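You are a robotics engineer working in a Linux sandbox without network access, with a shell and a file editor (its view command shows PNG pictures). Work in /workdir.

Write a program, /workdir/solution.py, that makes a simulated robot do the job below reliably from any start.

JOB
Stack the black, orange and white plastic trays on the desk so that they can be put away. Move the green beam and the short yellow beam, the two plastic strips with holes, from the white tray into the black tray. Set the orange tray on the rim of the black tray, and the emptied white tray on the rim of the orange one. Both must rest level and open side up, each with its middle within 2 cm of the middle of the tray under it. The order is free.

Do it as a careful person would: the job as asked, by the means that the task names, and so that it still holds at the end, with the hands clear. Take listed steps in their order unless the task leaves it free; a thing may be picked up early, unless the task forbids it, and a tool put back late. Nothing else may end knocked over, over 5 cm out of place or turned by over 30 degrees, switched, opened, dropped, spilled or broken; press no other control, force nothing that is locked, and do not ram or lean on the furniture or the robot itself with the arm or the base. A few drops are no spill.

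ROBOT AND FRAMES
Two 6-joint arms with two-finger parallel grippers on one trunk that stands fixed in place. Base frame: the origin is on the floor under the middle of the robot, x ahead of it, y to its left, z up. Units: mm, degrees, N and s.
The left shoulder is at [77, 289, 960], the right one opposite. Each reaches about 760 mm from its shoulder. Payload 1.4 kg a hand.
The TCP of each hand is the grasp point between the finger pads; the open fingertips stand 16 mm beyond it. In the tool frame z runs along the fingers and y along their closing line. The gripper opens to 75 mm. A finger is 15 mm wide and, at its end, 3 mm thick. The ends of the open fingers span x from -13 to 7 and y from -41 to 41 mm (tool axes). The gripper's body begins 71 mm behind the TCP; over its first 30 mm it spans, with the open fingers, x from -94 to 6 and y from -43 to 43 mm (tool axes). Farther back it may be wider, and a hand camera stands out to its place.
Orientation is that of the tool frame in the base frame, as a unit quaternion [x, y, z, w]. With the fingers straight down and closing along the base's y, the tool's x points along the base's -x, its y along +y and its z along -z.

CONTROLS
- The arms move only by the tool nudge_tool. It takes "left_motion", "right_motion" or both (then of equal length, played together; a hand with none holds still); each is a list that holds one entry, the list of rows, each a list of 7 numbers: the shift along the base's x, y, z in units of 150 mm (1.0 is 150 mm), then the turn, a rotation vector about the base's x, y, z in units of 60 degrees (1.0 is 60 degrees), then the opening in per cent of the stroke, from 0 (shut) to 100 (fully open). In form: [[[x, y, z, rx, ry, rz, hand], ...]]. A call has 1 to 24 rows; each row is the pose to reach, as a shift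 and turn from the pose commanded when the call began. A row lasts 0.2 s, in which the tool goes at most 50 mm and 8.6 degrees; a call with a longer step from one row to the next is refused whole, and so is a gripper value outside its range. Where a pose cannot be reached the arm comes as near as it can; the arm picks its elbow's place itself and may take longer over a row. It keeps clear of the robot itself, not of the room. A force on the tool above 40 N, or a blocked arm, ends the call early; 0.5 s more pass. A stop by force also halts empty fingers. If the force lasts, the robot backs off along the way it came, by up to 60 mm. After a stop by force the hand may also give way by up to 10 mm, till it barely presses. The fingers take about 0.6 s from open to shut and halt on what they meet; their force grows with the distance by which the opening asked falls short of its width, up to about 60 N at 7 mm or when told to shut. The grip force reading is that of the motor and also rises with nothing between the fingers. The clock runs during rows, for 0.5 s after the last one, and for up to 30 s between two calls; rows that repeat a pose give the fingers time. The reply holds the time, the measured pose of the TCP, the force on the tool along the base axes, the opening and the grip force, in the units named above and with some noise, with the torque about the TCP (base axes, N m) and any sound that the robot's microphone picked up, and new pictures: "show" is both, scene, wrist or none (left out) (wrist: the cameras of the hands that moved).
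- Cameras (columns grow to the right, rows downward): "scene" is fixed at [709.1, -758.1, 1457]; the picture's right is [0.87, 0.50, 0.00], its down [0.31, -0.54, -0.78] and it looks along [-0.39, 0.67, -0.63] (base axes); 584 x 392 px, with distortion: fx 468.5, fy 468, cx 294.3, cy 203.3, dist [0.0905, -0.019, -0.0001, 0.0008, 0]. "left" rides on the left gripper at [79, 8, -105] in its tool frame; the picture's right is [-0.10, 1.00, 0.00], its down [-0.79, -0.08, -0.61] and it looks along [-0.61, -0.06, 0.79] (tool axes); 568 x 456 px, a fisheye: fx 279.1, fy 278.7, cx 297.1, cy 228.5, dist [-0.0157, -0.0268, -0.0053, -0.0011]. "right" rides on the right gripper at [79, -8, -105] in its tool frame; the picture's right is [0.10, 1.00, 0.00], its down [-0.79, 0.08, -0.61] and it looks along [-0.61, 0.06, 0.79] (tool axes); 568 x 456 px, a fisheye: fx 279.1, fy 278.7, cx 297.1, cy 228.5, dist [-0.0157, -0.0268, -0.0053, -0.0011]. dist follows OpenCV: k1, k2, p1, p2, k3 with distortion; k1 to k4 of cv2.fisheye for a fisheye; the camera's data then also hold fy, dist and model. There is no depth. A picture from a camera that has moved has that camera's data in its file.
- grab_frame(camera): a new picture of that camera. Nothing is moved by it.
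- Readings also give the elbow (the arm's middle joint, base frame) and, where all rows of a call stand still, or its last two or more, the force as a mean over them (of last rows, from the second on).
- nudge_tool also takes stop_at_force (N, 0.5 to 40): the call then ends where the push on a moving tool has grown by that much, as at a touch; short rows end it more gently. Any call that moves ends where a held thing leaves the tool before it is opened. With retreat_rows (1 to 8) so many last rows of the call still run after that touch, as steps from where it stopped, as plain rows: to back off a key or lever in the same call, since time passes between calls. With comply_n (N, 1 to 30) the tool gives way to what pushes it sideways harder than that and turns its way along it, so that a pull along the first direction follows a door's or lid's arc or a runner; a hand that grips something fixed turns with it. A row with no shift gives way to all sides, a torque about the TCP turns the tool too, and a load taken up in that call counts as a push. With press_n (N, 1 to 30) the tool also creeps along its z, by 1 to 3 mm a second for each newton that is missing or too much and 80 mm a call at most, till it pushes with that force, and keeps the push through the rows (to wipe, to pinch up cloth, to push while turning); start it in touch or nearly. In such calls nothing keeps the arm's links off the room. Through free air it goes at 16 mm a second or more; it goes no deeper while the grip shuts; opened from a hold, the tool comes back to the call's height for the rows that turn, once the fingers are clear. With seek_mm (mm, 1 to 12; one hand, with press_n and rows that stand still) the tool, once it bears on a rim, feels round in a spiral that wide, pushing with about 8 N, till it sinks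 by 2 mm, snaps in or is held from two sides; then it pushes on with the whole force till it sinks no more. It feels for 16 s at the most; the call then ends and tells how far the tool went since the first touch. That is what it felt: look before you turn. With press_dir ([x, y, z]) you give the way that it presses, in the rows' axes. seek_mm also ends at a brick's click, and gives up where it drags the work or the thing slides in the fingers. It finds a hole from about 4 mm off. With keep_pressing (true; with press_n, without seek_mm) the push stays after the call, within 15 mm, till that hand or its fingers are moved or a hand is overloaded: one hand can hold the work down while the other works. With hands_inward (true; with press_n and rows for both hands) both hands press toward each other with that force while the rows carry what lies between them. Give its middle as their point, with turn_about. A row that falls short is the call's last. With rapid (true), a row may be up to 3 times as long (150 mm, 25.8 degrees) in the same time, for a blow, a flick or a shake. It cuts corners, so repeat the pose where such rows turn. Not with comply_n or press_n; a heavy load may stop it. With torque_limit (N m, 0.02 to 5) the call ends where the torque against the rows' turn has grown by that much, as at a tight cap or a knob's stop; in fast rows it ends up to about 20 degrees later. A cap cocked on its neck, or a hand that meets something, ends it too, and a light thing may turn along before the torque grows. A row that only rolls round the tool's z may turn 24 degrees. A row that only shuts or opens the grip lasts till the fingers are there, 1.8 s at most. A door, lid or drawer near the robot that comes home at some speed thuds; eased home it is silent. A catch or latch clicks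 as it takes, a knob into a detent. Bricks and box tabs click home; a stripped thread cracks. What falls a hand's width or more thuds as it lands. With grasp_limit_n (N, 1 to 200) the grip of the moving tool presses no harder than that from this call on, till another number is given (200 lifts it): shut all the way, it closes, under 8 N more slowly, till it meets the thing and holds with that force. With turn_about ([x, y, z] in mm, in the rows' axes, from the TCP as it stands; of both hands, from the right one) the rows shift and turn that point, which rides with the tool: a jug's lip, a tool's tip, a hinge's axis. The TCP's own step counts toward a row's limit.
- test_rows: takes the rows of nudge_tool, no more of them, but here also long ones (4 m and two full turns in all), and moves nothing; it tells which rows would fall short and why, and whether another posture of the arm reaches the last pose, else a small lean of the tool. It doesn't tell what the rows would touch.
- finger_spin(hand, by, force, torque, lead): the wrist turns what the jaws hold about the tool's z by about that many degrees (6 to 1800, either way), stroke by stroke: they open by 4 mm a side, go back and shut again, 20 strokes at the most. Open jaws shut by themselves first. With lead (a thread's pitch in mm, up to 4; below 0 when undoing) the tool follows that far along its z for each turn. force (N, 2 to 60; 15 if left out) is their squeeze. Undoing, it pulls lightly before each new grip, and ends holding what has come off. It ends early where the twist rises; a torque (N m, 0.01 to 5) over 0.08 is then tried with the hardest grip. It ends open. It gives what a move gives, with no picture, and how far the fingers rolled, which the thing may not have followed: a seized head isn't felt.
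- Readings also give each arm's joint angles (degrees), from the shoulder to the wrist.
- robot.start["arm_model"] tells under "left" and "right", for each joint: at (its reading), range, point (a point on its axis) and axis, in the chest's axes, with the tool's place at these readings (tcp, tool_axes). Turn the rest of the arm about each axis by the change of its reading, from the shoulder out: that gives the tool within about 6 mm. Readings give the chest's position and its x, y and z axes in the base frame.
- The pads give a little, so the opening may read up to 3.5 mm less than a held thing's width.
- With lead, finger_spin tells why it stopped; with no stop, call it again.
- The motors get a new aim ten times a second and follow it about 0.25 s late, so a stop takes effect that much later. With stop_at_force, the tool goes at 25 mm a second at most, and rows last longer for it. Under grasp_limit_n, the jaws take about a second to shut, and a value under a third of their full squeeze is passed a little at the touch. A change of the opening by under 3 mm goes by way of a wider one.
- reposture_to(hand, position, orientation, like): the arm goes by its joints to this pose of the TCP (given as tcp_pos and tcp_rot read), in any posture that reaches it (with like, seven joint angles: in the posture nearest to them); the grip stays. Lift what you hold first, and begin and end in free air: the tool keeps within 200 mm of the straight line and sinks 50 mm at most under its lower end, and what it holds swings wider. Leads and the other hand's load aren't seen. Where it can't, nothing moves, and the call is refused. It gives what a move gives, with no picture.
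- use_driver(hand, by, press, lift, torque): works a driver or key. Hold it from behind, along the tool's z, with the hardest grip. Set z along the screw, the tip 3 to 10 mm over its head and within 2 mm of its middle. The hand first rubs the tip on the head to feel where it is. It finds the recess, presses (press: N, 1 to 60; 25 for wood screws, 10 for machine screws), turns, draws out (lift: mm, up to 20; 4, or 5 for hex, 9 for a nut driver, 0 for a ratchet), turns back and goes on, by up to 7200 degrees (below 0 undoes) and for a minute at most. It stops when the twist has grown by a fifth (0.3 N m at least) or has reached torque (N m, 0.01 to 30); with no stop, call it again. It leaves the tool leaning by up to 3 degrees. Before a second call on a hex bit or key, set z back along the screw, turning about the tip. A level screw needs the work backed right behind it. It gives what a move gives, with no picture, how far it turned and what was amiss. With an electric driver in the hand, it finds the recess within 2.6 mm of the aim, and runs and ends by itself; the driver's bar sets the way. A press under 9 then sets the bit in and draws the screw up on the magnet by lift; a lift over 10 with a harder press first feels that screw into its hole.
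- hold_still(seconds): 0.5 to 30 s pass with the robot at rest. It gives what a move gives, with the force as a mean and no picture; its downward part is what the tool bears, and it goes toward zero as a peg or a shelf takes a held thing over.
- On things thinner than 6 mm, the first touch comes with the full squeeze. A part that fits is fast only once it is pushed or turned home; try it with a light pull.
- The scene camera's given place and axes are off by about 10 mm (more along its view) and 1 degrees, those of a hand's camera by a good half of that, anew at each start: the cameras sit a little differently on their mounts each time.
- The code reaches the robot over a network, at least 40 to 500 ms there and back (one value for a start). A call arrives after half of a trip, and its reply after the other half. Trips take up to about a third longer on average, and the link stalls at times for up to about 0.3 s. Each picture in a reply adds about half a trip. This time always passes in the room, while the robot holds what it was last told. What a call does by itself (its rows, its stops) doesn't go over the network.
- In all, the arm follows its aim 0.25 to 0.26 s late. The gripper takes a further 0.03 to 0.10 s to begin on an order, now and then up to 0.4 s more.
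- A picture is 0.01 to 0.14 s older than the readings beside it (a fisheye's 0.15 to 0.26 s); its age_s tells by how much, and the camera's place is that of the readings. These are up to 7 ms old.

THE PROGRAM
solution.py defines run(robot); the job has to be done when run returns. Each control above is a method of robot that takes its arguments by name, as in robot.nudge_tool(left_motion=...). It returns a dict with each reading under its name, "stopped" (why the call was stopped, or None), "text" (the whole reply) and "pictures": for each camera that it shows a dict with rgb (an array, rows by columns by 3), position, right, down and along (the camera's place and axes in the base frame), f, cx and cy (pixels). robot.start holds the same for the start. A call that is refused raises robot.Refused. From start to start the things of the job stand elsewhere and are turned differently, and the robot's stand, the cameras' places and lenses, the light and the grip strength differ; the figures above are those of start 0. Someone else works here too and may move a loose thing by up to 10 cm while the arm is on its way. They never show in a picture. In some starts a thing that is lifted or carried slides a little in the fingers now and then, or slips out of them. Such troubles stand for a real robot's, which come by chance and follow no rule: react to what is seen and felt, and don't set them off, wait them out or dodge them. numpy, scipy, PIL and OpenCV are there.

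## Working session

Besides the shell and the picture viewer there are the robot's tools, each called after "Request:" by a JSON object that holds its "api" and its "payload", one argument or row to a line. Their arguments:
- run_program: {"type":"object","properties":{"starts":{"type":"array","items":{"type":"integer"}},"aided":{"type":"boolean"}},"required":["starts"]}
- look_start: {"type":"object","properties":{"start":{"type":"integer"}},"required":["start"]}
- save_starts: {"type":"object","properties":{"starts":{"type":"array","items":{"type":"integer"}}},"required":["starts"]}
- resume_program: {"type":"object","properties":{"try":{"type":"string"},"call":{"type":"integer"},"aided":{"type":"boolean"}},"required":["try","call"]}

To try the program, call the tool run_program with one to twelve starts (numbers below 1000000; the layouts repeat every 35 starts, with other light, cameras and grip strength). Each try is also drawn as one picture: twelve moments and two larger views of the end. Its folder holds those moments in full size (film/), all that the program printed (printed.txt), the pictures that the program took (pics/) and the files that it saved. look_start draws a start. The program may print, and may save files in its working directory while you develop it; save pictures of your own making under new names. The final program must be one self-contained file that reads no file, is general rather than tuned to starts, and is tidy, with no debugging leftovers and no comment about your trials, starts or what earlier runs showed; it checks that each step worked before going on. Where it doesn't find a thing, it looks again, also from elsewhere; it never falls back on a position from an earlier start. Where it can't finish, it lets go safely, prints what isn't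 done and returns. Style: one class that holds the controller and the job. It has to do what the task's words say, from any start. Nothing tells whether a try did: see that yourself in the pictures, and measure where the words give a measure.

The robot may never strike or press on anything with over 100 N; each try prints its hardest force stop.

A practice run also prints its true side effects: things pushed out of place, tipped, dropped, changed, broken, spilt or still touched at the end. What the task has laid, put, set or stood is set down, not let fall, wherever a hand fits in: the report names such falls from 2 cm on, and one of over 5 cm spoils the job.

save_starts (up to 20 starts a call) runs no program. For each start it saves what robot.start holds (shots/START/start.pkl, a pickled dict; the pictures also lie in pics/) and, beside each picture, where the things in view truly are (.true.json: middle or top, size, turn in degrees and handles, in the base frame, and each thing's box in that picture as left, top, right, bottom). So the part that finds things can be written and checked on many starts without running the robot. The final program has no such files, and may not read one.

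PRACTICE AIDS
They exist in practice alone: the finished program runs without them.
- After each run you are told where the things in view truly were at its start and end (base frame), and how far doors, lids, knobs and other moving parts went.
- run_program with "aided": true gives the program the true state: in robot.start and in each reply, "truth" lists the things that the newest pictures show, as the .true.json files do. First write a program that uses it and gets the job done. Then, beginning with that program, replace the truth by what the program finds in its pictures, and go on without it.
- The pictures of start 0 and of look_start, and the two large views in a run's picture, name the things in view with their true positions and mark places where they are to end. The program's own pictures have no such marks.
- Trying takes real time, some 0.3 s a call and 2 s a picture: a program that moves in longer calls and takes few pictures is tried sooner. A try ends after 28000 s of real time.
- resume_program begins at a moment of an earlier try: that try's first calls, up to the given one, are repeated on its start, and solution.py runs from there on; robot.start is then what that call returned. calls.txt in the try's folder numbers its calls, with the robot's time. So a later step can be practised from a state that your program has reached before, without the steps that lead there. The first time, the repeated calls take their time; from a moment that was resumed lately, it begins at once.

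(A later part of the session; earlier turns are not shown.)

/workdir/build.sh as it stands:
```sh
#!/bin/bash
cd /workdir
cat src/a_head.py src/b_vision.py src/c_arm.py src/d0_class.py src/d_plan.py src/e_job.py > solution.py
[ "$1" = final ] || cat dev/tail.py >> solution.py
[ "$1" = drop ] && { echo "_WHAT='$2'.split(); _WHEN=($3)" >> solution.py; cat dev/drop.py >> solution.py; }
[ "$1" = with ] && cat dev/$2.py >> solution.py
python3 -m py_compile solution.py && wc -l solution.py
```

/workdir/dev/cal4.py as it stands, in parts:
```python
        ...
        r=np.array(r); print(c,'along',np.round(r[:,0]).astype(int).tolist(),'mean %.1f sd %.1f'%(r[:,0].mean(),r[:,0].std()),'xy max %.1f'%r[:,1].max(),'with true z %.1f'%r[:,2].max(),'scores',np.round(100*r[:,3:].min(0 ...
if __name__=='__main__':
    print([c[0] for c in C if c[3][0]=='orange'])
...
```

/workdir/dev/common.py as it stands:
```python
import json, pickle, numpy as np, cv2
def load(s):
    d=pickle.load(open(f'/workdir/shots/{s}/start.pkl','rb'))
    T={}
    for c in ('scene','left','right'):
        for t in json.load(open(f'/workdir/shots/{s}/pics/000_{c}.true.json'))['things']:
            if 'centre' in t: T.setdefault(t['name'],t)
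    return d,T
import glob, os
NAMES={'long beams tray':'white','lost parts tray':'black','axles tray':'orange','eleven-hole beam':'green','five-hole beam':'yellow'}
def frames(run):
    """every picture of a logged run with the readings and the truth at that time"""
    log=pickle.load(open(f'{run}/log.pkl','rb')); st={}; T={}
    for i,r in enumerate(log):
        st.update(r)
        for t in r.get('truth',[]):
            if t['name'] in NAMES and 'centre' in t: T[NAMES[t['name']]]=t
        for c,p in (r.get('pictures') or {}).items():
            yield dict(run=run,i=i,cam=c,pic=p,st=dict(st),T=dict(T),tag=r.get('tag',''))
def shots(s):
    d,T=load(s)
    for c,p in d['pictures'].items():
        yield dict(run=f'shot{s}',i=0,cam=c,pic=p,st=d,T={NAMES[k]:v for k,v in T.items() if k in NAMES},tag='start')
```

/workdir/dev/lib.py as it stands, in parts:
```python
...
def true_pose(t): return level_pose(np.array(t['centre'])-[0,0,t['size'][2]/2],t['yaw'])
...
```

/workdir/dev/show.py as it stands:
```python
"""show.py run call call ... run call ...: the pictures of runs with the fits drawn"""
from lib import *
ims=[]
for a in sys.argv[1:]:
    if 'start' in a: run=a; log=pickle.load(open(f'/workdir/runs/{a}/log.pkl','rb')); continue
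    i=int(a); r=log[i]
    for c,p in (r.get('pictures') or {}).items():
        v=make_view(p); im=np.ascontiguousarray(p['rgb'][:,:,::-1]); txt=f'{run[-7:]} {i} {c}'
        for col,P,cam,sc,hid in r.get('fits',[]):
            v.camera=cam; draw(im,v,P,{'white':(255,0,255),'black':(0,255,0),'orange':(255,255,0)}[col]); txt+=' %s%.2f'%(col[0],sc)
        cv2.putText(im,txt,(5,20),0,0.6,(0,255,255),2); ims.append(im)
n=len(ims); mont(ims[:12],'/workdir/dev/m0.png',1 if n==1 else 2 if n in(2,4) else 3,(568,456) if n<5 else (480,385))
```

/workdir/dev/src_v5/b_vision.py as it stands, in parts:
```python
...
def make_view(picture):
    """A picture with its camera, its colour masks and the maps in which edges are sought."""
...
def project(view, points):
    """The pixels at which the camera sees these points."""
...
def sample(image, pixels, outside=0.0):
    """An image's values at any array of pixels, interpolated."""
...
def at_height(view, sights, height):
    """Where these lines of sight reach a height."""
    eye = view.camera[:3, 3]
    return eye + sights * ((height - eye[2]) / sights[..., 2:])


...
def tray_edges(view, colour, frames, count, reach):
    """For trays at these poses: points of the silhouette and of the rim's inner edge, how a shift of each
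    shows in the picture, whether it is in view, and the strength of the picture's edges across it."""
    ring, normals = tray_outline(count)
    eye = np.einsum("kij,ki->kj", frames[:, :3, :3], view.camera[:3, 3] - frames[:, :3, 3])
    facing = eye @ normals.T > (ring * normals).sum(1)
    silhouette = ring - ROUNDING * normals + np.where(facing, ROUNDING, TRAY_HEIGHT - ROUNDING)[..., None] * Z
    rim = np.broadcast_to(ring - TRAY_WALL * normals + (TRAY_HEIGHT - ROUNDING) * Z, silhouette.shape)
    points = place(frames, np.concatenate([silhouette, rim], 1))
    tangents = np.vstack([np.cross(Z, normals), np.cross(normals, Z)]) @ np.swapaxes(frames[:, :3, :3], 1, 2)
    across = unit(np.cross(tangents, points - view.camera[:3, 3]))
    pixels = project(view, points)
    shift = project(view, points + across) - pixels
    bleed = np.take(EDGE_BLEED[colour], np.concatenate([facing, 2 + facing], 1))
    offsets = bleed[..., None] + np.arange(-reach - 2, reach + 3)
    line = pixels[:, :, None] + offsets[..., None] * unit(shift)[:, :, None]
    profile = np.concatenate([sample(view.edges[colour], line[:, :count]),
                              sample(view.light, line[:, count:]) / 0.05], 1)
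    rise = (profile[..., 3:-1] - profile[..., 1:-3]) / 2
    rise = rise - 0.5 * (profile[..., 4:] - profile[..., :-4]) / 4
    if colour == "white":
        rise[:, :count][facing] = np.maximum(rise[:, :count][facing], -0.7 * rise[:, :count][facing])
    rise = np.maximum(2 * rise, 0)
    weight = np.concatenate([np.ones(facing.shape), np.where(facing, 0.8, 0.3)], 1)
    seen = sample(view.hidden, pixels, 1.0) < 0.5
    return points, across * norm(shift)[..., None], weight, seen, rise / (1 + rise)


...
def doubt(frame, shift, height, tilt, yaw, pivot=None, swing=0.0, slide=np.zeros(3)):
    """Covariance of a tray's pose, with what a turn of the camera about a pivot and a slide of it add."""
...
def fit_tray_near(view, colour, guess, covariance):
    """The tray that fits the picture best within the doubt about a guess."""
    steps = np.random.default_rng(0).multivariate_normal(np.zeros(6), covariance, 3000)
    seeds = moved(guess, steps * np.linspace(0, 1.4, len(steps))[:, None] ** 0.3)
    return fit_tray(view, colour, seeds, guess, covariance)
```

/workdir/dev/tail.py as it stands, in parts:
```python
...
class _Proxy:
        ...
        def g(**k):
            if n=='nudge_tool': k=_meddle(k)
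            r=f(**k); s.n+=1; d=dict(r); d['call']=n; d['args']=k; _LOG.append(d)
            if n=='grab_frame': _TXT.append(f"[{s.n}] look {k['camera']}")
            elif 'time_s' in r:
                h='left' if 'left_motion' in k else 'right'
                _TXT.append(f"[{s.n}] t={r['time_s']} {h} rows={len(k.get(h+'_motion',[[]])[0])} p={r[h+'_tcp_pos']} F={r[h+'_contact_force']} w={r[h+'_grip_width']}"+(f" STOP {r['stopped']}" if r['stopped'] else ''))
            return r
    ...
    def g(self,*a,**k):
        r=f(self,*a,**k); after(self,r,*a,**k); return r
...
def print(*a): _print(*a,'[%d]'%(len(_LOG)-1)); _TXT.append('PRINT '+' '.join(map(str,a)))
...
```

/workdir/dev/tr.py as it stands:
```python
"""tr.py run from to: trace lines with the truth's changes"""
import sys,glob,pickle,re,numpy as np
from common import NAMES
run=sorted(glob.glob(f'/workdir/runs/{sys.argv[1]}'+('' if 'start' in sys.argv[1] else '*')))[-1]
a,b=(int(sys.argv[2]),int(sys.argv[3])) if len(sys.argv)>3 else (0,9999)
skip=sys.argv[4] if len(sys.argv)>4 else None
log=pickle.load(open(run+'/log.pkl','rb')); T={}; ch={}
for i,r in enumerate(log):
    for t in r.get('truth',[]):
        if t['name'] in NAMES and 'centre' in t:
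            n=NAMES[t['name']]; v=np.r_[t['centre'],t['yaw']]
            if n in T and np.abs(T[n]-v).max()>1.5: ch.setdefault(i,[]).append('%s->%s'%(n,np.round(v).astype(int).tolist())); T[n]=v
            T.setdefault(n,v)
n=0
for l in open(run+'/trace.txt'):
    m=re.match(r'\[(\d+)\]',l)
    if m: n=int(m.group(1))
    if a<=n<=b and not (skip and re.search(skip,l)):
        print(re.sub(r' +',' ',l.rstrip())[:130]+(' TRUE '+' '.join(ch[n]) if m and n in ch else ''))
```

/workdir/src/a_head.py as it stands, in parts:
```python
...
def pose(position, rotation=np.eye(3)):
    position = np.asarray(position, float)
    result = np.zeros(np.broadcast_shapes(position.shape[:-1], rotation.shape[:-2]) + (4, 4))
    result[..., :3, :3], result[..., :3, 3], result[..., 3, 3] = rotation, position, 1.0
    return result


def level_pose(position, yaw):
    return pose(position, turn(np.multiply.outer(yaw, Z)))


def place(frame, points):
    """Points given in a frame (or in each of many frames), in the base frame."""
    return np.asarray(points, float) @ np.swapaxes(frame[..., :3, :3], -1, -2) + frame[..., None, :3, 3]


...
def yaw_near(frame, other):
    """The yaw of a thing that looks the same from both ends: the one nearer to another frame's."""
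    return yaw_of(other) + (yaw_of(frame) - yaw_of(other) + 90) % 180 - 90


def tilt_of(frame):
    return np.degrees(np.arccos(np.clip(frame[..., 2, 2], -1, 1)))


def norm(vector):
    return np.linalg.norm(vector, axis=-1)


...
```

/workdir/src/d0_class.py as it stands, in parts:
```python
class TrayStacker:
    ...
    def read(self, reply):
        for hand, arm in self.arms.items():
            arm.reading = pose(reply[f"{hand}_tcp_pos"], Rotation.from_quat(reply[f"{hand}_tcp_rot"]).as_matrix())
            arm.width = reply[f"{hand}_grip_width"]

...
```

```bash
cd /workdir/dev; python3 tr.py 027_start19 58 112 'ball|viewpoint|plan|miss' | cut -c1-150 | tail -75
```

```text
 register orange True [478.8 408.6 740. 89.5] twist [1.4 2.4 4.2] shift [ 0. 0. -1.5]
[79] t=242.6 left rows=23 p=[414.6, 409.3, 822.0] F=[5.5, 1.0, -1.1] w=36.0 TRUE orange->[542, 350, 760, -90]
[80] t=248.3 right rows=14 p=[571.4, -158.4, 922.6] F=[3.6, 1.5, 0.7] w=75.0
[81] look right
 fit black 0.69 1.00 [483.8 10.9 740.6 168.5] tilt 2.0
 set black [493.4 12.3 740. 168.7] {}
 register black True [493.4 12.3 740. 168.7] twist [-0.2 -1.4 -0.6] shift [ 6.3 -3.6 4.8]
[82] look left
 fit orange 0.12 0.89 [493. 384.1 747.4 85.9] tilt 1.8
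 fit orange 0.56 0.82 [541.8 360.7 739.9 89.3] tilt 4.1
 set orange [539.6 355.4 740. 89.2] {'alone': True}
 register orange True [539.6 355.4 740. 89.2] twist [ 3.1 -1.3 4.1] shift [ 0. 0. -1.5]
PRINT a thing has been moved
[83] t=251.6 left rows=3 p=[416.3, 409.5, 835.3] F=[0.7, 0.2, -2.9] w=36.0
[84] t=257.0 left rows=23 p=[328.6, 349.4, 931.6] F=[2.0, 0.4, -0.4] w=74.8
[85] t=261.7 right rows=20 p=[323.8, -345.7, 926.3] F=[2.9, -0.4, 0.6] w=75.0
[86] t=266.7 left rows=10 p=[522.7, 358.2, 892.0] F=[-0.2, 0.3, -0.5] w=74.8
[87] look left
 fit orange 0.64 0.96 [557. 343.7 743.3 88.9] tilt 5.1
 set orange [545.1 349.4 740. 89.1] {}
 register orange True [545.1 349.4 740. 89.1] twist [0.3 2.9 4.8] shift [ 0. 0. -2.1]
[88] t=273.4 left rows=20 p=[480.0, 351.5, 822.1] F=[4.7, 0.6, -0.9] w=35.8
[89] t=277.4 right rows=12 p=[463.2, -166.5, 992.4] F=[-3.8, -1.2, -1.5] w=75.0
[90] look right
 fit black 0.80 1.00 [496.9 8.6 740.2 168.8] tilt 1.3
 set black [493.4 12.3 740. 168.8] {}
 register black True [493.4 12.3 740. 168.8] twist [-1.3 -0.9 -0.1] shift [ 7.2 -3.7 2.3]
[91] look left
 fit orange 0.66 0.89 [550.8 352.9 744.5 89.2] tilt 2.8
 set orange [545.1 349.4 740. 89.2] {}
 register orange True [545.1 349.4 740. 89.2] twist [-1.9 1.1 4.8] shift [-2.7 -5.8 -4. ]
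[92] t=281.1 left rows=7 p=[485.1, 356.4, 797.2] F=[3.0, 0.5, 0.9] w=35.8
[93] look left
 fit orange 0.64 0.88 [544.5 350.2 739.3 89. ] tilt 0.2
 set orange [545.1 349.4 740. 89.1] {}
 register orange True [545.1 349.4 740. 89.1] twist [-1.7 1. 4.8] shift [-2.1 -6.7 -3.5]
[94] t=284.2 left rows=6 p=[483.4, 357.4, 775.3] F=[-0.1, -0.3, 2.0] w=35.8
[95] t=285.5 left rows=2 p=[484.5, 357.0, 773.9] F=[-1.8, -0.2, 1.5] w=2.3 TRUE orange->[544, 350, 760, -91]
[96] t=287.6 left rows=7 p=[480.5, 356.1, 837.0] F=[1.2, -1.4, -3.3] w=2.4 TRUE orange->[540, 350, 820, -91]
[97] t=291.6 left rows=16 p=[434.5, 42.6, 840.2] F=[-5.9, 4.3, -1.0] w=2.4 TRUE orange->[495, 33, 822, -110]
[98] look right
 fit orange 0.62 0.69 [499.2 28.3 805.4 71.4] tilt 2.7
 fit black 0.64 0.55 [493.5 12.2 740.1 168.7] tilt 0.2
[99] t=294.2 left rows=4 p=[427.3, 30.3, 833.2] F=[6.3, -4.0, -1.8] w=2.4 TRUE orange->[487, 19, 815, -111]
[100] look right
 fit orange 0.62 0.70 [492.7 15.3 798. 69.9] tilt 1.3
 fit black 0.58 0.43 [493.5 12.4 740.4 168.7] tilt 0.1
 fit black 0.58 0.43 [493.5 12.4 740.4 168.6] tilt 0.1
[101] t=296.8 left rows=5 p=[427.7, 26.3, 815.8] F=[3.6, -1.7, 4.4] w=2.4 TRUE orange->[488, 14, 800, -112]
[102] look right
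 fit orange 0.61 0.72 [495.6 10.9 781.5 69.8] tilt 0.3
 fit black 0.56 0.31 [493.5 12.3 740.2 168.6] tilt 0.1
 fit black 0.56 0.31 [493.5 12.2 740.2 168.7] tilt 0.1
[103] t=299.5 left rows=2 p=[428.7, 25.3, 813.5] F=[0.7, -0.6, 2.2] w=26.4
[104] t=301.2 left rows=5 p=[430.1, 25.2, 865.5] F=[0.4, -0.3, -2.7] w=26.4
[105] t=303.1 left rows=6 p=[431.1, 114.1, 868.0] F=[4.3, -1.7, 0.4] w=26.4
[106] t=307.0 left rows=16 p=[333.3, 355.9, 935.4] F=[3.5, 1.1, 0.5] w=74.6
[107] look right
 fit orange 0.69 1.00 [495.6 11.4 780.9 69.7] tilt 0.1
 set orange [495.6 11.4 780. 69.7] {'alone': True}
 fit black 0.61 0.39 [493.7 12.1 739.9 168.6] tilt 0.1
 fit black 0.61 0.39 [493.7 12.2 739.9 168.6] tilt 0.1
[108] t=313.8 right rows=13 p=[479.2, -163.7, 937.7] F=[-4.9, -0.3, -1.2] w=75.0
[109] t=317.1 right rows=13 p=[494.0, -161.1, 880.6] F=[0.2, 0.7, 1.3] w=75.0
[110] look right
 fit white 0.74 0.85 [ 541.6 -190.1 741.5 90.9] tilt 2.0
 set white [ 532.8 -182. 740. 90.5] {}
 register white True [ 532.8 -182. 740. 90.5] twist [-1.4 1.1 0.3] shift [0. 0. 1.9]
 fit orange 0.48 0.29 [488.9 11.3 780. 68.8] tilt 0.3
 fit orange 0.48 0.29 [489. 11.3 780. 68.7] tilt 0.4
 set orange [488.9 11.3 780. 68.8] {}
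 set white [554.6 -84.8 740. 93. ] {}
PRINT SHIFT white [21.8 97.1 0. ]
[111] t=327.2 right rows=22 p=[492.9, -121.1, 869.1] F=[-9.5, -4.6, -1.1] w=36.1
[112] t=332.3 right rows=22 p=[492.8, -90.9, 835.7] F=[6.2, 4.9, 8.0] w=35.9 TRUE orange->[486, 13, 801, -110]
```

```bash
cd /workdir/dev; python3 show.py 027_start3 53 63 67 72
```

```text
(no output)
```

View /workdir/dev/m0.png

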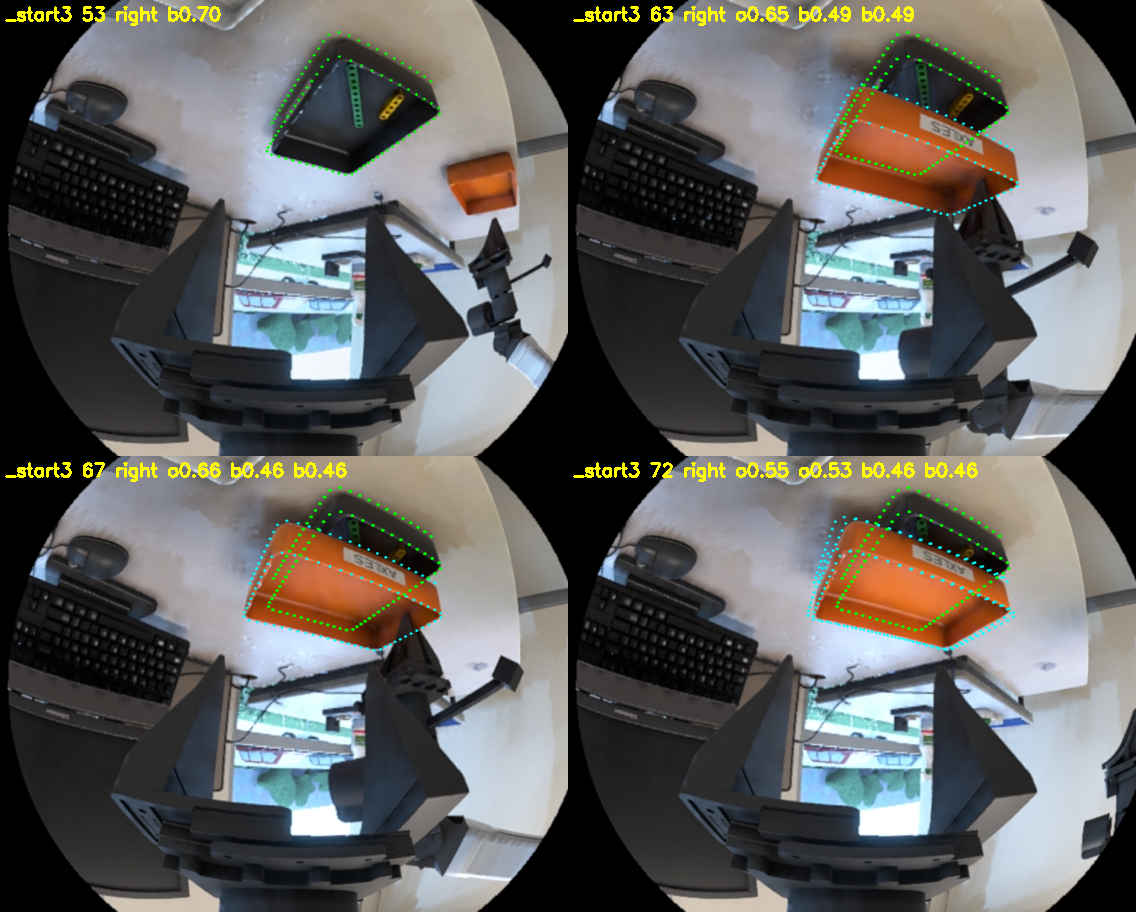

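```bash
cd /workdir/dev; ls ../runs/025_start38 ../runs/027_start3; ls; python3 tr.py 027_start3 79 106 'ball|viewpoint|plan|miss|t=' | cut -c1-150
```

```text
../runs/027_start3:
calls.txt
film
film.png
log.pkl
pics
printed.txt
solution.py
trace.txt
base.py
beams.py
belief.py
blind.py
brief.py
cal1.py
cal2.py
cal3.py
cal4.py
cal5.py
cls.py
common.py
drop.py
e1.py
e2.py
e3.py
e4.py
e5.py
ed.py
hem.py
kin.py
lib.py
lint.py
m0.png
m1.png
m2.png
marg.py
mont.py
show.py
slide.py
src_v1
src_v2
src_v3
src_v4
src_v5
sum.py
t1.py
t10.py
t10a.txt
t11.py
t12.py
t13.py
t14.py
t15.py
t16.py
t17.py
t18.py
t19.py
t2.py
t3.py
t4.py
t5.py
t6.py
t7.py
t8.py
t9.py
tail.py
tips.py
tips2.py
tips3.py
tr.py
zoom.py
[82] look right
 fit white 0.75 1.00 [ 527.8 -174.5 737.9 87.5] tilt 1.5
 set white [ 529.6 -178.7 740. 87.2] {}
 register white True [ 529.6 -178.7 740. 87.2] twist [2.7 0.2 0.8] shift [0. 0. 0.9]
 fit orange 0.61 0.87 [619.7 79.6 780.6 112. ] tilt 0.3
 set orange [619.7 79.6 780. 112. ] {}
[85] look left
 fit orange 0.71 1.00 [614.7 78.7 779.9 113.1] tilt 0.4
 set orange [619.7 79.6 780. 112.7] {}
 register orange True [619.7 79.6 780. 112.7] twist [2.1 2. 6. ] shift [ 19.9 -3.6 -10.7]
 fit black 0.62 0.50 [619.5 89.6 738.8 20.7] tilt 0.2
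 fit black 0.62 0.50 [619.5 89.6 738.8 20.7] tilt 0.2
 set black [619.5 89.6 740. 20.7] {'alone': True}
[86] look right
 fit white 0.61 0.75 [ 532.6 -181.7 745.9 85.5] tilt 2.2
 fit white 0.61 0.75 [ 532.6 -181.7 745.9 85.5] tilt 2.3
 set white [ 529.6 -178.7 740. 86.2] {}
 register white True [ 529.6 -178.7 740. 86.2] twist [1.3 2.1 1.3] shift [ 0.2 6. -2.6]
 set orange [545.2 72.2 780. 110. ] {}
PRINT SHIFT orange [-74.5 -7.4 0. ]
[91] look left
 fit white 0.55 0.68 [556.1 71.4 849.9 20.9] tilt 2.2
 fit white 0.58 0.67 [560.8 62.2 845.5 21.3] tilt 3.9
 fit orange 0.08 0.52 [545. 72.7 779.9 110. ] tilt 0.1
 fit orange 0.64 0.64 [620.1 79.2 779.9 112.4] tilt 0.3
 set orange [620.1 79.2 780. 112.4] {'alone': True}
 set black [619.9 89.3 740. 20.5] {'alone': True}
[93] look left
 fit white 0.55 0.68 [613.7 78.2 841. 22.8] tilt 2.5
 fit white 0.55 0.68 [614.5 77.1 840.5 22.7] tilt 2.8
 fit orange 0.56 0.41 [620.2 79.6 779.8 112.4] tilt 0.3
 fit orange 0.56 0.41 [620.3 79.7 779.9 112.5] tilt 0.3
[95] look left
 fit white 0.59 0.70 [623.1 77. 822.5 23.4] tilt 1.2
 fit white 0.60 0.70 [624.3 75.5 821.5 23.5] tilt 1.1
 fit orange 0.55 0.36 [620. 79.3 779.8 112.4] tilt 0.3
 fit orange 0.55 0.36 [620. 79.3 779.8 112.3] tilt 0.3
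[97] look left
 fit white 0.58 0.68 [625.6 74.8 822.1 22.1] tilt 0.9
 fit white 0.59 0.69 [627. 73. 821. 22.] tilt 0.8
 fit orange 0.55 0.36 [620.1 79.4 779.8 112.3] tilt 0.3
 fit orange 0.55 0.36 [620.1 79.5 779.8 112.3] tilt 0.3
[99] look left
 fit white 0.62 0.69 [623. 81.7 820.2 22.2] tilt 1.1
 fit white 0.62 0.69 [623.1 81.5 820.1 22.2] tilt 1.1
 fit orange 0.54 0.33 [620.2 79.4 779.7 112.3] tilt 0.3
 fit orange 0.54 0.33 [620.2 79.4 779.7 112.3] tilt 0.3
[104] look left
 fit white 0.72 1.00 [625.6 79.1 817.9 21.5] tilt 0.4
 set white [625.6 79.1 820. 21.5] {'alone': True}
 fit orange 0.55 0.33 [620.3 79.3 779.7 112.4] tilt 0.3
 fit orange 0.55 0.33 [620.3 79.4 779.7 112.4] tilt 0.3
 fit black 0.55 0.39 [620. 89.5 738.7 20.8] tilt 0.2
 fit black 0.55 0.39 [620. 89.5 738.7 20.9] tilt 0.2
 set black [620. 89.5 740. 20.8] {'alone': True}
PRINT done
cpu 124ls: cannot access '../runs/025_start38': No such file or directory
```

```bash
cd /workdir/dev; ls ../runs | tr '\n' ' '; echo; df -h /workdir | tail -1; python3 - <<'E'
import glob,pickle,numpy as np,os
from common import NAMES
for run in sorted(glob.glob('/workdir/runs/*')):
    if not os.path.exists(run+'/log.pkl'): continue
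    log=pickle.load(open(run+'/log.pkl','rb')); T={}
    for r in log:
        for t in r.get('truth',[]):
            if t['name'] in NAMES and 'centre' in t: T[NAMES[t['name']]]=np.array(t['centre'])
    if all(k in T for k in('black','orange','white')) and T['white'][2]>830:
        print(os.path.basename(run),'%.0f %.0f'%(np.hypot(*(T['orange']-T['black'])[:2]),np.hypot(*(T['white']-T['orange'])[:2])),end=' | ')
E
```

```text
003_start0 004_start13 004_start19 004_start25 004_start3 004_start32 004_start7 005_start0 006_start0 007_start1 007_start2 007_start3 007_start4 007_start5 007_start6 008_start1 008_start3 008_start5 009_start10 009_start12 009_start19 009_start4 009_start6 009_start7 009_start8 009_start9 010_start11 010_start12 010_start14 010_start15 010_start22 010_start23 010_start3 010_start31 011_start12 011_start31 012_start16 012_start17 012_start18 012_start20 012_start21 012_start22 012_start23 012_start24 013_start20 013_start26 014_start27 014_start28 014_start29 015_start29 015_start30 016_start29 017_start29 017_start33 018_start29 019_start1 019_start2 019_start34 020_start1 020_start4 020_start6 021_start1 021_start6 022_start10 022_start5 023_start35 023_start38 023_start42 023_start47 023_start48 023_start54 023_start60 023_start67 024_start12 024_start13 025_start37 025_start39 025_start43 025_start44 025_start46 025_start49 025_start50 025_start55 025_start57 025_start58 025_start62 025_start66 026_start19 026_start25 026_start8 027_start12 027_start19 027_start25 027_start3 
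/dev/vda        252G  5.7G   76G   7% /
006_start0 11 4 | 007_start2 8 2 | 008_start1 10 2 | 008_start3 12 43 | 008_start5 11 4 | 009_start10 3 1 | 009_start19 9 4 | 009_start4 2 4 | 009_start6 4 4 | 009_start7 3 2 | 009_start8 3 2 | 009_start9 2 4 | 010_start11 5 2 | 010_start14 5 4 | 010_start15 2 2 | 011_start12 0 4 | 011_start31 3 1 | 012_start16 9 5 | 012_start17 1 2 | 012_start18 10 3 | 012_start20 2 2 | 012_start21 3 3 | 012_start22 2 4 | 012_start23 4 2 | 012_start24 2 5 | 013_start20 3 2 | 013_start26 2 2 | 014_start27 3 2 | 014_start28 2 4 | 019_start2 3 4 | 019_start34 1 1 | 020_start1 18 1 | 020_start4 1 2 | 020_start6 1 13 | 021_start1 1 5 | 021_start6 1 4 | 022_start10 1 2 | 022_start5 3 1 | 024_start13 1 3 | 026_start19 8 1 | 026_start8 2 1 | 027_start12 4 3 | 027_start19 14 1 | 027_start25 4 4 | 027_start3 13 6 | 
```

```bash
cd /workdir/dev; cat lib.py | head -40; cat > z1.py <<'E'
from lib import *
log=pickle.load(open('/workdir/runs/027_start3/log.pkl','rb'))
out=[]
for i in (53,72):
    r=log[i]; p=r['pictures']['right']; v=make_view(p)
    im=np.ascontiguousarray(p['rgb'][:,:,::-1])[20:210,230:470]; K=4
    im=cv2.resize(im,None,fx=K,fy=K,interpolation=cv2.INTER_CUBIC)
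    im=np.uint8(255*(im/255.)**0.6)
    col,P,cam,sc,hid=r['fits'][0]; v.camera=cam
    pts,_,w,seen,st=tray_edges(v,col,P[None],72,1)
    for q,s in zip(project(v,pts[0]),st[0].max(-1)):
        cv2.circle(im,(int((q[0]-230+.5)*K),int((q[1]-20+.5)*K)),2,(0,int(255*s),int(255*(1-s))),-1)
    out.append(im)
cv2.imwrite('m0.png',np.hstack(out))
E
python3 z1.py
```

```text
import sys; sys.path.insert(0,'/workdir/dev')
from common import *; from mont import mont
import time
for _f in ('a_head','b_vision','c_arm'): exec(compile(open(f'/workdir/src/{_f}.py').read(),_f,'exec'))
np.set_printoptions(precision=1,suppress=True,linewidth=200)
def tool_of(st,h): return pose(st[h+'_tcp_pos'],Rotation.from_quat(st[h+'_tcp_rot']).as_matrix())
def true_pose(t): return level_pose(np.array(t['centre'])-[0,0,t['size'][2]/2],t['yaw'])
def draw(im,view,T,col=(0,255,0),k=1):
    r=tray_outline(60)[0]
    eye=(np.linalg.inv(T)@view.camera)[:3,3]; n=tray_outline(60)[1]
    P=np.vstack([r+40*Z,r[((eye-r)*n).sum(1)>0]])
    for u in project(view,place(T,P)): cv2.circle(im,tuple(np.int32(((u+.5)*k-.5)*8)),6,col,-1,cv2.LINE_AA,3)
def bgr(view,hid=True):
    im=np.clip(view.rgb[:,:,::-1],0,255).astype(np.uint8).copy()
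    if hid: im[view.hidden>0,0]=120
    return im
def views(run):
    F=list(frames(run)); mount={}
    for c in ('left','right'):
        L=[(make_view(f['pic']),tool_of(f['st'],c),f['st'][c+'_grip_width']) for f in F if f['cam']==c and f['st'][c+'_grip_width']>30][:2]
        mount[c]=mount_error(L)
    for f in F:
        c=f['cam']; v=make_view(f['pic']); f['view']=v
        if c!='scene':
            T=f['tool']=tool_of(f['st'],c); v.camera[:3,3]+=T[:3,:3]@mount[c]
            for P in hand_parts(f['st'][c+'_grip_width']): v.hidden|=cover(v,place(T,P),3)
        yield f
```

View /workdir/dev/m0.png

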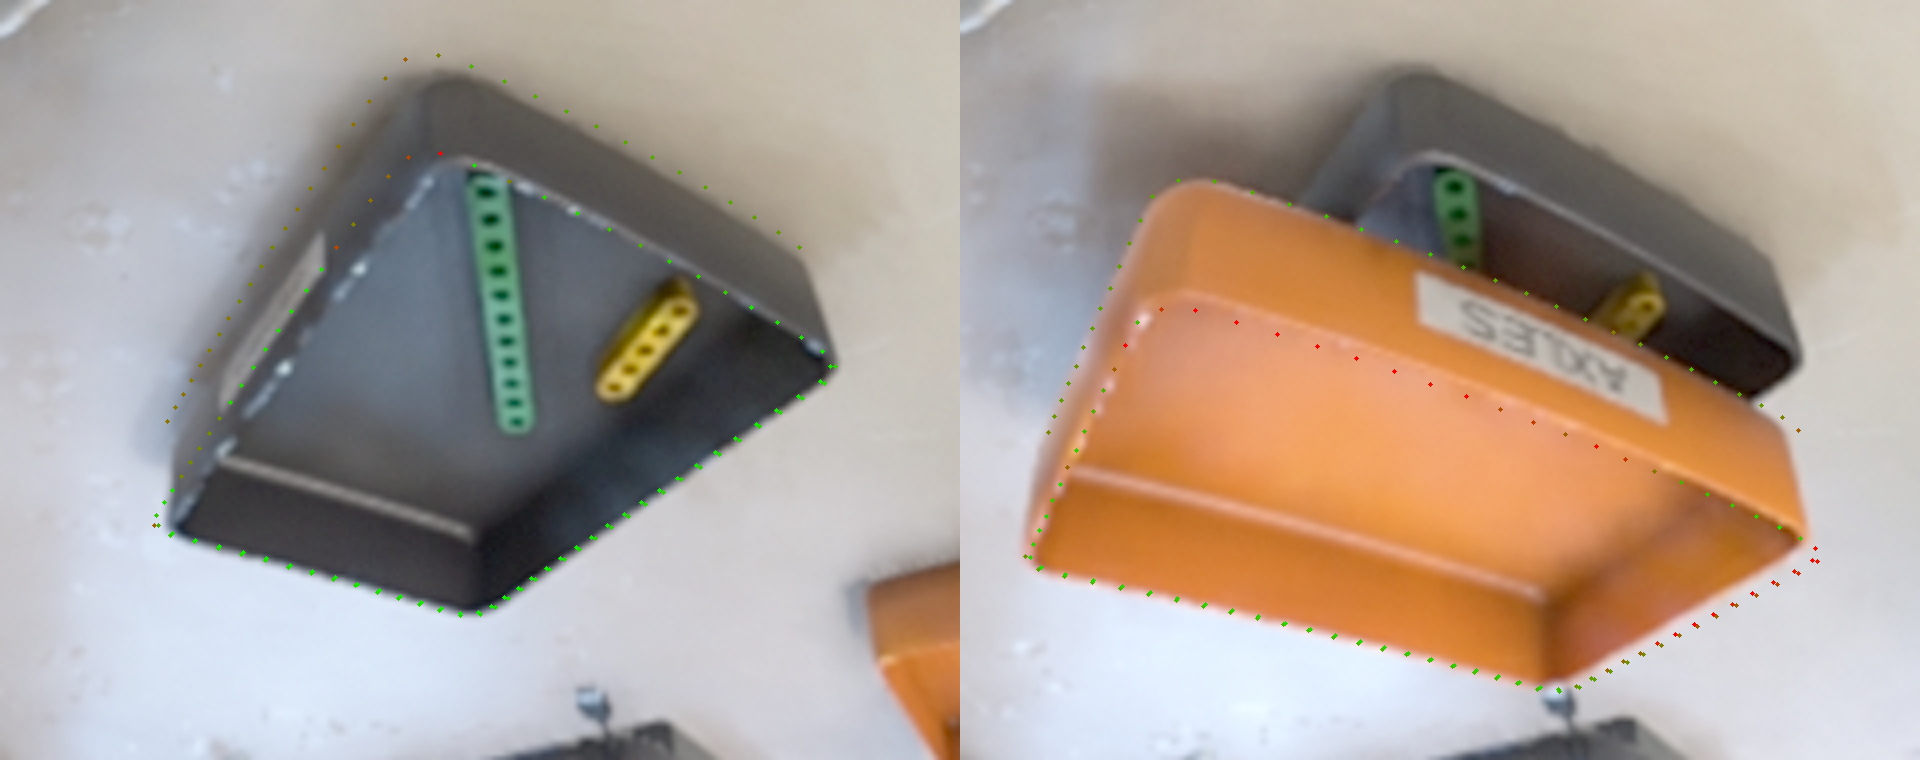

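```bash
cd /workdir/dev; cat > t20.py <<'E'
"""relative error of orange on black, as the watcher sees it"""
from lib import *
import glob,os
from multiprocessing import Pool
def cases():
    out=[]
    for run in sorted(glob.glob('/workdir/runs/*')):
        if not os.path.exists(run+'/log.pkl'): continue
        log=pickle.load(open(run+'/log.pkl','rb')); T={}; seq=[]
        for i,r in enumerate(log):
            for t in r.get('truth',[]):
                if t['name'] in NAMES and 'centre' in t: T[NAMES[t['name']]]=true_pose(t)
            if r.get('call')=='grab_frame' and r['args']['camera']!='scene' and r.get('fits') and len(r['fits'][0])==5: seq.append((i,r,dict(T)))
        for k,(i,r,T) in enumerate(seq):
            h=r['args']['camera']; f=r['fits'][0]
            if f[0]!='black' or 'orange' not in T or 'black' not in T or T['orange'][2,3]>742: continue
            p=np.array(r['pictures'][h]['position']); last=None
            for j,q,U in seq[k+1:]:
                if q['args']['camera']!=h: continue
                if norm(np.array(q['pictures'][h]['position'])-p)>1.5: break
                if q['fits'][0][0]=='orange' and abs(U['orange'][2,3]-780)<1.2 and tilt_of(U['orange'])<1: last=(j,q,U)
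            if last and norm(last[2]['black'][:3,3]-T['black'][:3,3])<1.5:
                out.append((os.path.basename(run),i,r['pictures'][h],f,last[1]['pictures'][h],last[1]['fits'][0],last[2]))
    return out
if __name__=='__main__':
    C=cases(); print(len(C)); pickle.dump(C,open('pairs.pkl','wb'))
E
python3 t20.py
cat > t21.py <<'E'
import lib
from lib import *
from multiprocessing import Pool
C=pickle.load(open('pairs.pkl','rb'))
SRC=open('/workdir/src/b_vision.py').read()
def mk(p,f):
    v=lib.make_view(p); v.camera=f[2].copy(); v.hidden=np.unpackbits(f[4])[:v.hidden.size].reshape(v.hidden.shape); return v
def one(a):
    (name,i,pa,fa,pb,fb,T),subs=a
    s=SRC
    for o,n in subs: assert o in s,o; s=s.replace(o,n)
    exec(s,vars(lib))
    va,vb=mk(pa,fa),mk(pb,fb); g=level_pose(T['black'][:3,3],yaw_near(T['black'],fa[1]))
    pivot=place(va.camera,[[0,-40,140]])[0]
    fit=lib.fit_tray_near(va,'black',g,doubt(g,10,6,0.1,2,pivot,2.2))
    vb.camera=g@np.linalg.inv(fit.pose)@va.camera
    o=T['orange']; fo=lib.fit_tray_near(vb,'orange',o,doubt(o,12,6,3,4))
    e=at_height(vb,fo.pose[:3,3]-vb.camera[:3,3],780)-o[:3,3]
    return norm(e[:2]),fit.score,norm(fo.pose[:3,3]-o[:3,3])
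W='weight = np.concatenate([np.ones(facing.shape), np.where(facing, 0.8, 0.3)], 1)'
def w(f,a=0.8,b=0.3): return (W,f'weight = np.concatenate([np.where(facing & (colour == "black"), {f}, 1.0), np.where(facing, {a}, {b})], 1)')
S='rise = rise - 0.5 * (profile'
def sh(k): return (S,f'rise = rise - np.where((np.arange(2*count)<count)&np.c_[facing,facing]&(colour=="black"),{k},0.5)[...,None] * (profile')
V={'base':[],'foot.5':[w(.5)],'foot.2':[w(.2)],'sh.75':[sh(.75)],'sh1':[sh(1.0)],'foot.5 sh.8':[w(.5),sh(.8)]}
if __name__=='__main__':
    with Pool(os.cpu_count()) as P:
        for k,subs in V.items():
            R=np.array(P.map(one,[(c,subs) for c in C])); e=R[:,0]
            print('%-12s mean %.1f p90 %.1f max %.1f score %.2f/%.2f 3d %.1f'%(k,e.mean(),np.percentile(e,90),e.max(),R[:,1].mean(),R[:,1].min(),R[:,2].mean()),[(C[j][0][-7:],round(e[j])) for j in np.argsort(-e)[:5]])
E
sed -i '1i import os' t21.py; nproc; OMP_NUM_THREADS=1 python3 t21.py
```

```text
39
2
base         mean 2.3 p90 3.5 max 7.9 score 0.75/0.69 3d 3.2 [('start27', 8), ('_start3', 7), ('start16', 5), ('start31', 4), ('start14', 4)]
foot.5       mean 2.2 p90 3.5 max 7.9 score 0.77/0.71 3d 3.1 [('start27', 8), ('_start3', 7), ('_start7', 4), ('start14', 4), ('start31', 4)]
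foot.2       mean 2.1 p90 3.4 max 8.0 score 0.79/0.73 3d 2.7 [('start27', 8), ('start14', 4), ('_start7', 4), ('start31', 3), ('start12', 3)]
sh.75        mean 2.2 p90 3.5 max 7.9 score 0.73/0.66 3d 3.0 [('start27', 8), ('_start3', 7), ('start14', 4), ('start31', 4), ('start12', 4)]
sh1          mean 2.0 p90 3.1 max 7.9 score 0.70/0.62 3d 2.7 [('start27', 8), ('start14', 4), ('start31', 4), ('start12', 4), ('start26', 3)]
foot.5 sh.8  mean 2.0 p90 3.1 max 8.0 score 0.76/0.69 3d 2.6 [('start27', 8), ('start14', 4), ('start31', 3), ('start12', 3), ('start26', 3)]
```

```bash
cd /workdir/dev; python3 - <<'E'
s=open('t21.py').read()
a=s.index("V={"); b=s.index("if __name__")
s=s[:a]+'''T_='trust = 0.3 * weight * seen'
def tr(k): return [(T_,'trust = 0.3 * FW[0] * weight * seen'),('    seen = sample(view.hidden, pixels, 1.0) < 0.5\\n    return points,',f'    FW[0]=np.where((np.arange(2*count)<count)&np.c_[facing,facing]&(colour=="black"),{k},1.0)\\n    seen = sample(view.hidden, pixels, 1.0) < 0.5\\n    return points,'),('def tray_edges','FW=[1]\\ndef tray_edges')]
V={'trust.5':tr(.5),'trust.25':tr(.25),'trust.1':tr(.1),'trust.25 sh.7':tr(.25)+[sh(.7)]}
'''+s[b:]
open('t22.py','w').write(s)
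E
OMP_NUM_THREADS=1 python3 t22.py
```

```text
trust.5      mean 2.2 p90 3.4 max 7.9 score 0.75/0.68 3d 2.9 [('start27', 8), ('_start3', 7), ('start14', 4), ('start31', 4), ('start12', 3)]
trust.25     mean 2.2 p90 3.4 max 8.0 score 0.75/0.68 3d 2.9 [('start27', 8), ('_start3', 7), ('start14', 4), ('start31', 3), ('start12', 3)]
trust.1      mean 2.2 p90 3.4 max 8.0 score 0.75/0.68 3d 2.9 [('start27', 8), ('_start3', 7), ('start14', 4), ('start31', 3), ('start12', 3)]
trust.25 sh.7 mean 2.2 p90 3.4 max 8.0 score 0.74/0.66 3d 2.9 [('start27', 8), ('_start3', 7), ('start14', 4), ('start31', 4), ('start12', 3)]
```

```bash
cd /workdir; cat dev/drop.py; ./build.sh drop "white orange green" "0.55,1.0"
```

```text
# ---- development only: open the fingers for a moment during a carry
import os as _os
_R=np.random.default_rng(int.from_bytes(_os.urandom(4),'little')); _DONE=set(); _ME=[]
_init=TrayStacker.__init__
def _i(s,r): _ME.append(s); _init(s,r)
TrayStacker.__init__=_i
def _meddle(k):
    (key,(rows,)),=k.items(); arm=_ME[0].arms[key.split('_')[0]]
    if arm.load and arm.load.colour in _WHAT and arm.load.colour not in _DONE and 8<len(rows)<20 and np.hypot(*rows[-1][:2])>0.5:
        _DONE.add(arm.load.colour); i=int(_R.uniform(*_WHEN)*(len(rows)-1))
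        op=25 if arm.load.colour in TRAYS else 22
        rows=rows[:i]+[r[:6]+[op] for r in [rows[i]]*2+rows[i+1:]]
        up=[rows[-1][:2]+[rows[-1][2]+0.25]+rows[-1][3:6]]
        rows+=[up[0]+[op],up[0]+[op],up[0]+[0],up[0]+[0],rows[-1][:6]+[0]][:4]; arm.command=raised(arm.command,0); _UP.append(arm)
        note('FORCED DROP',arm.load.colour,i,len(rows)); return {key:[rows]}
    return k
_cg=TrayStacker.check_grip; _UP=[]
def _c(s,h,b):
    if _UP: a=_UP.pop(); a.command=raised(a.command,37.5)
    _cg(s,h,b)
TrayStacker.check_grip=_c
1539 solution.py
```

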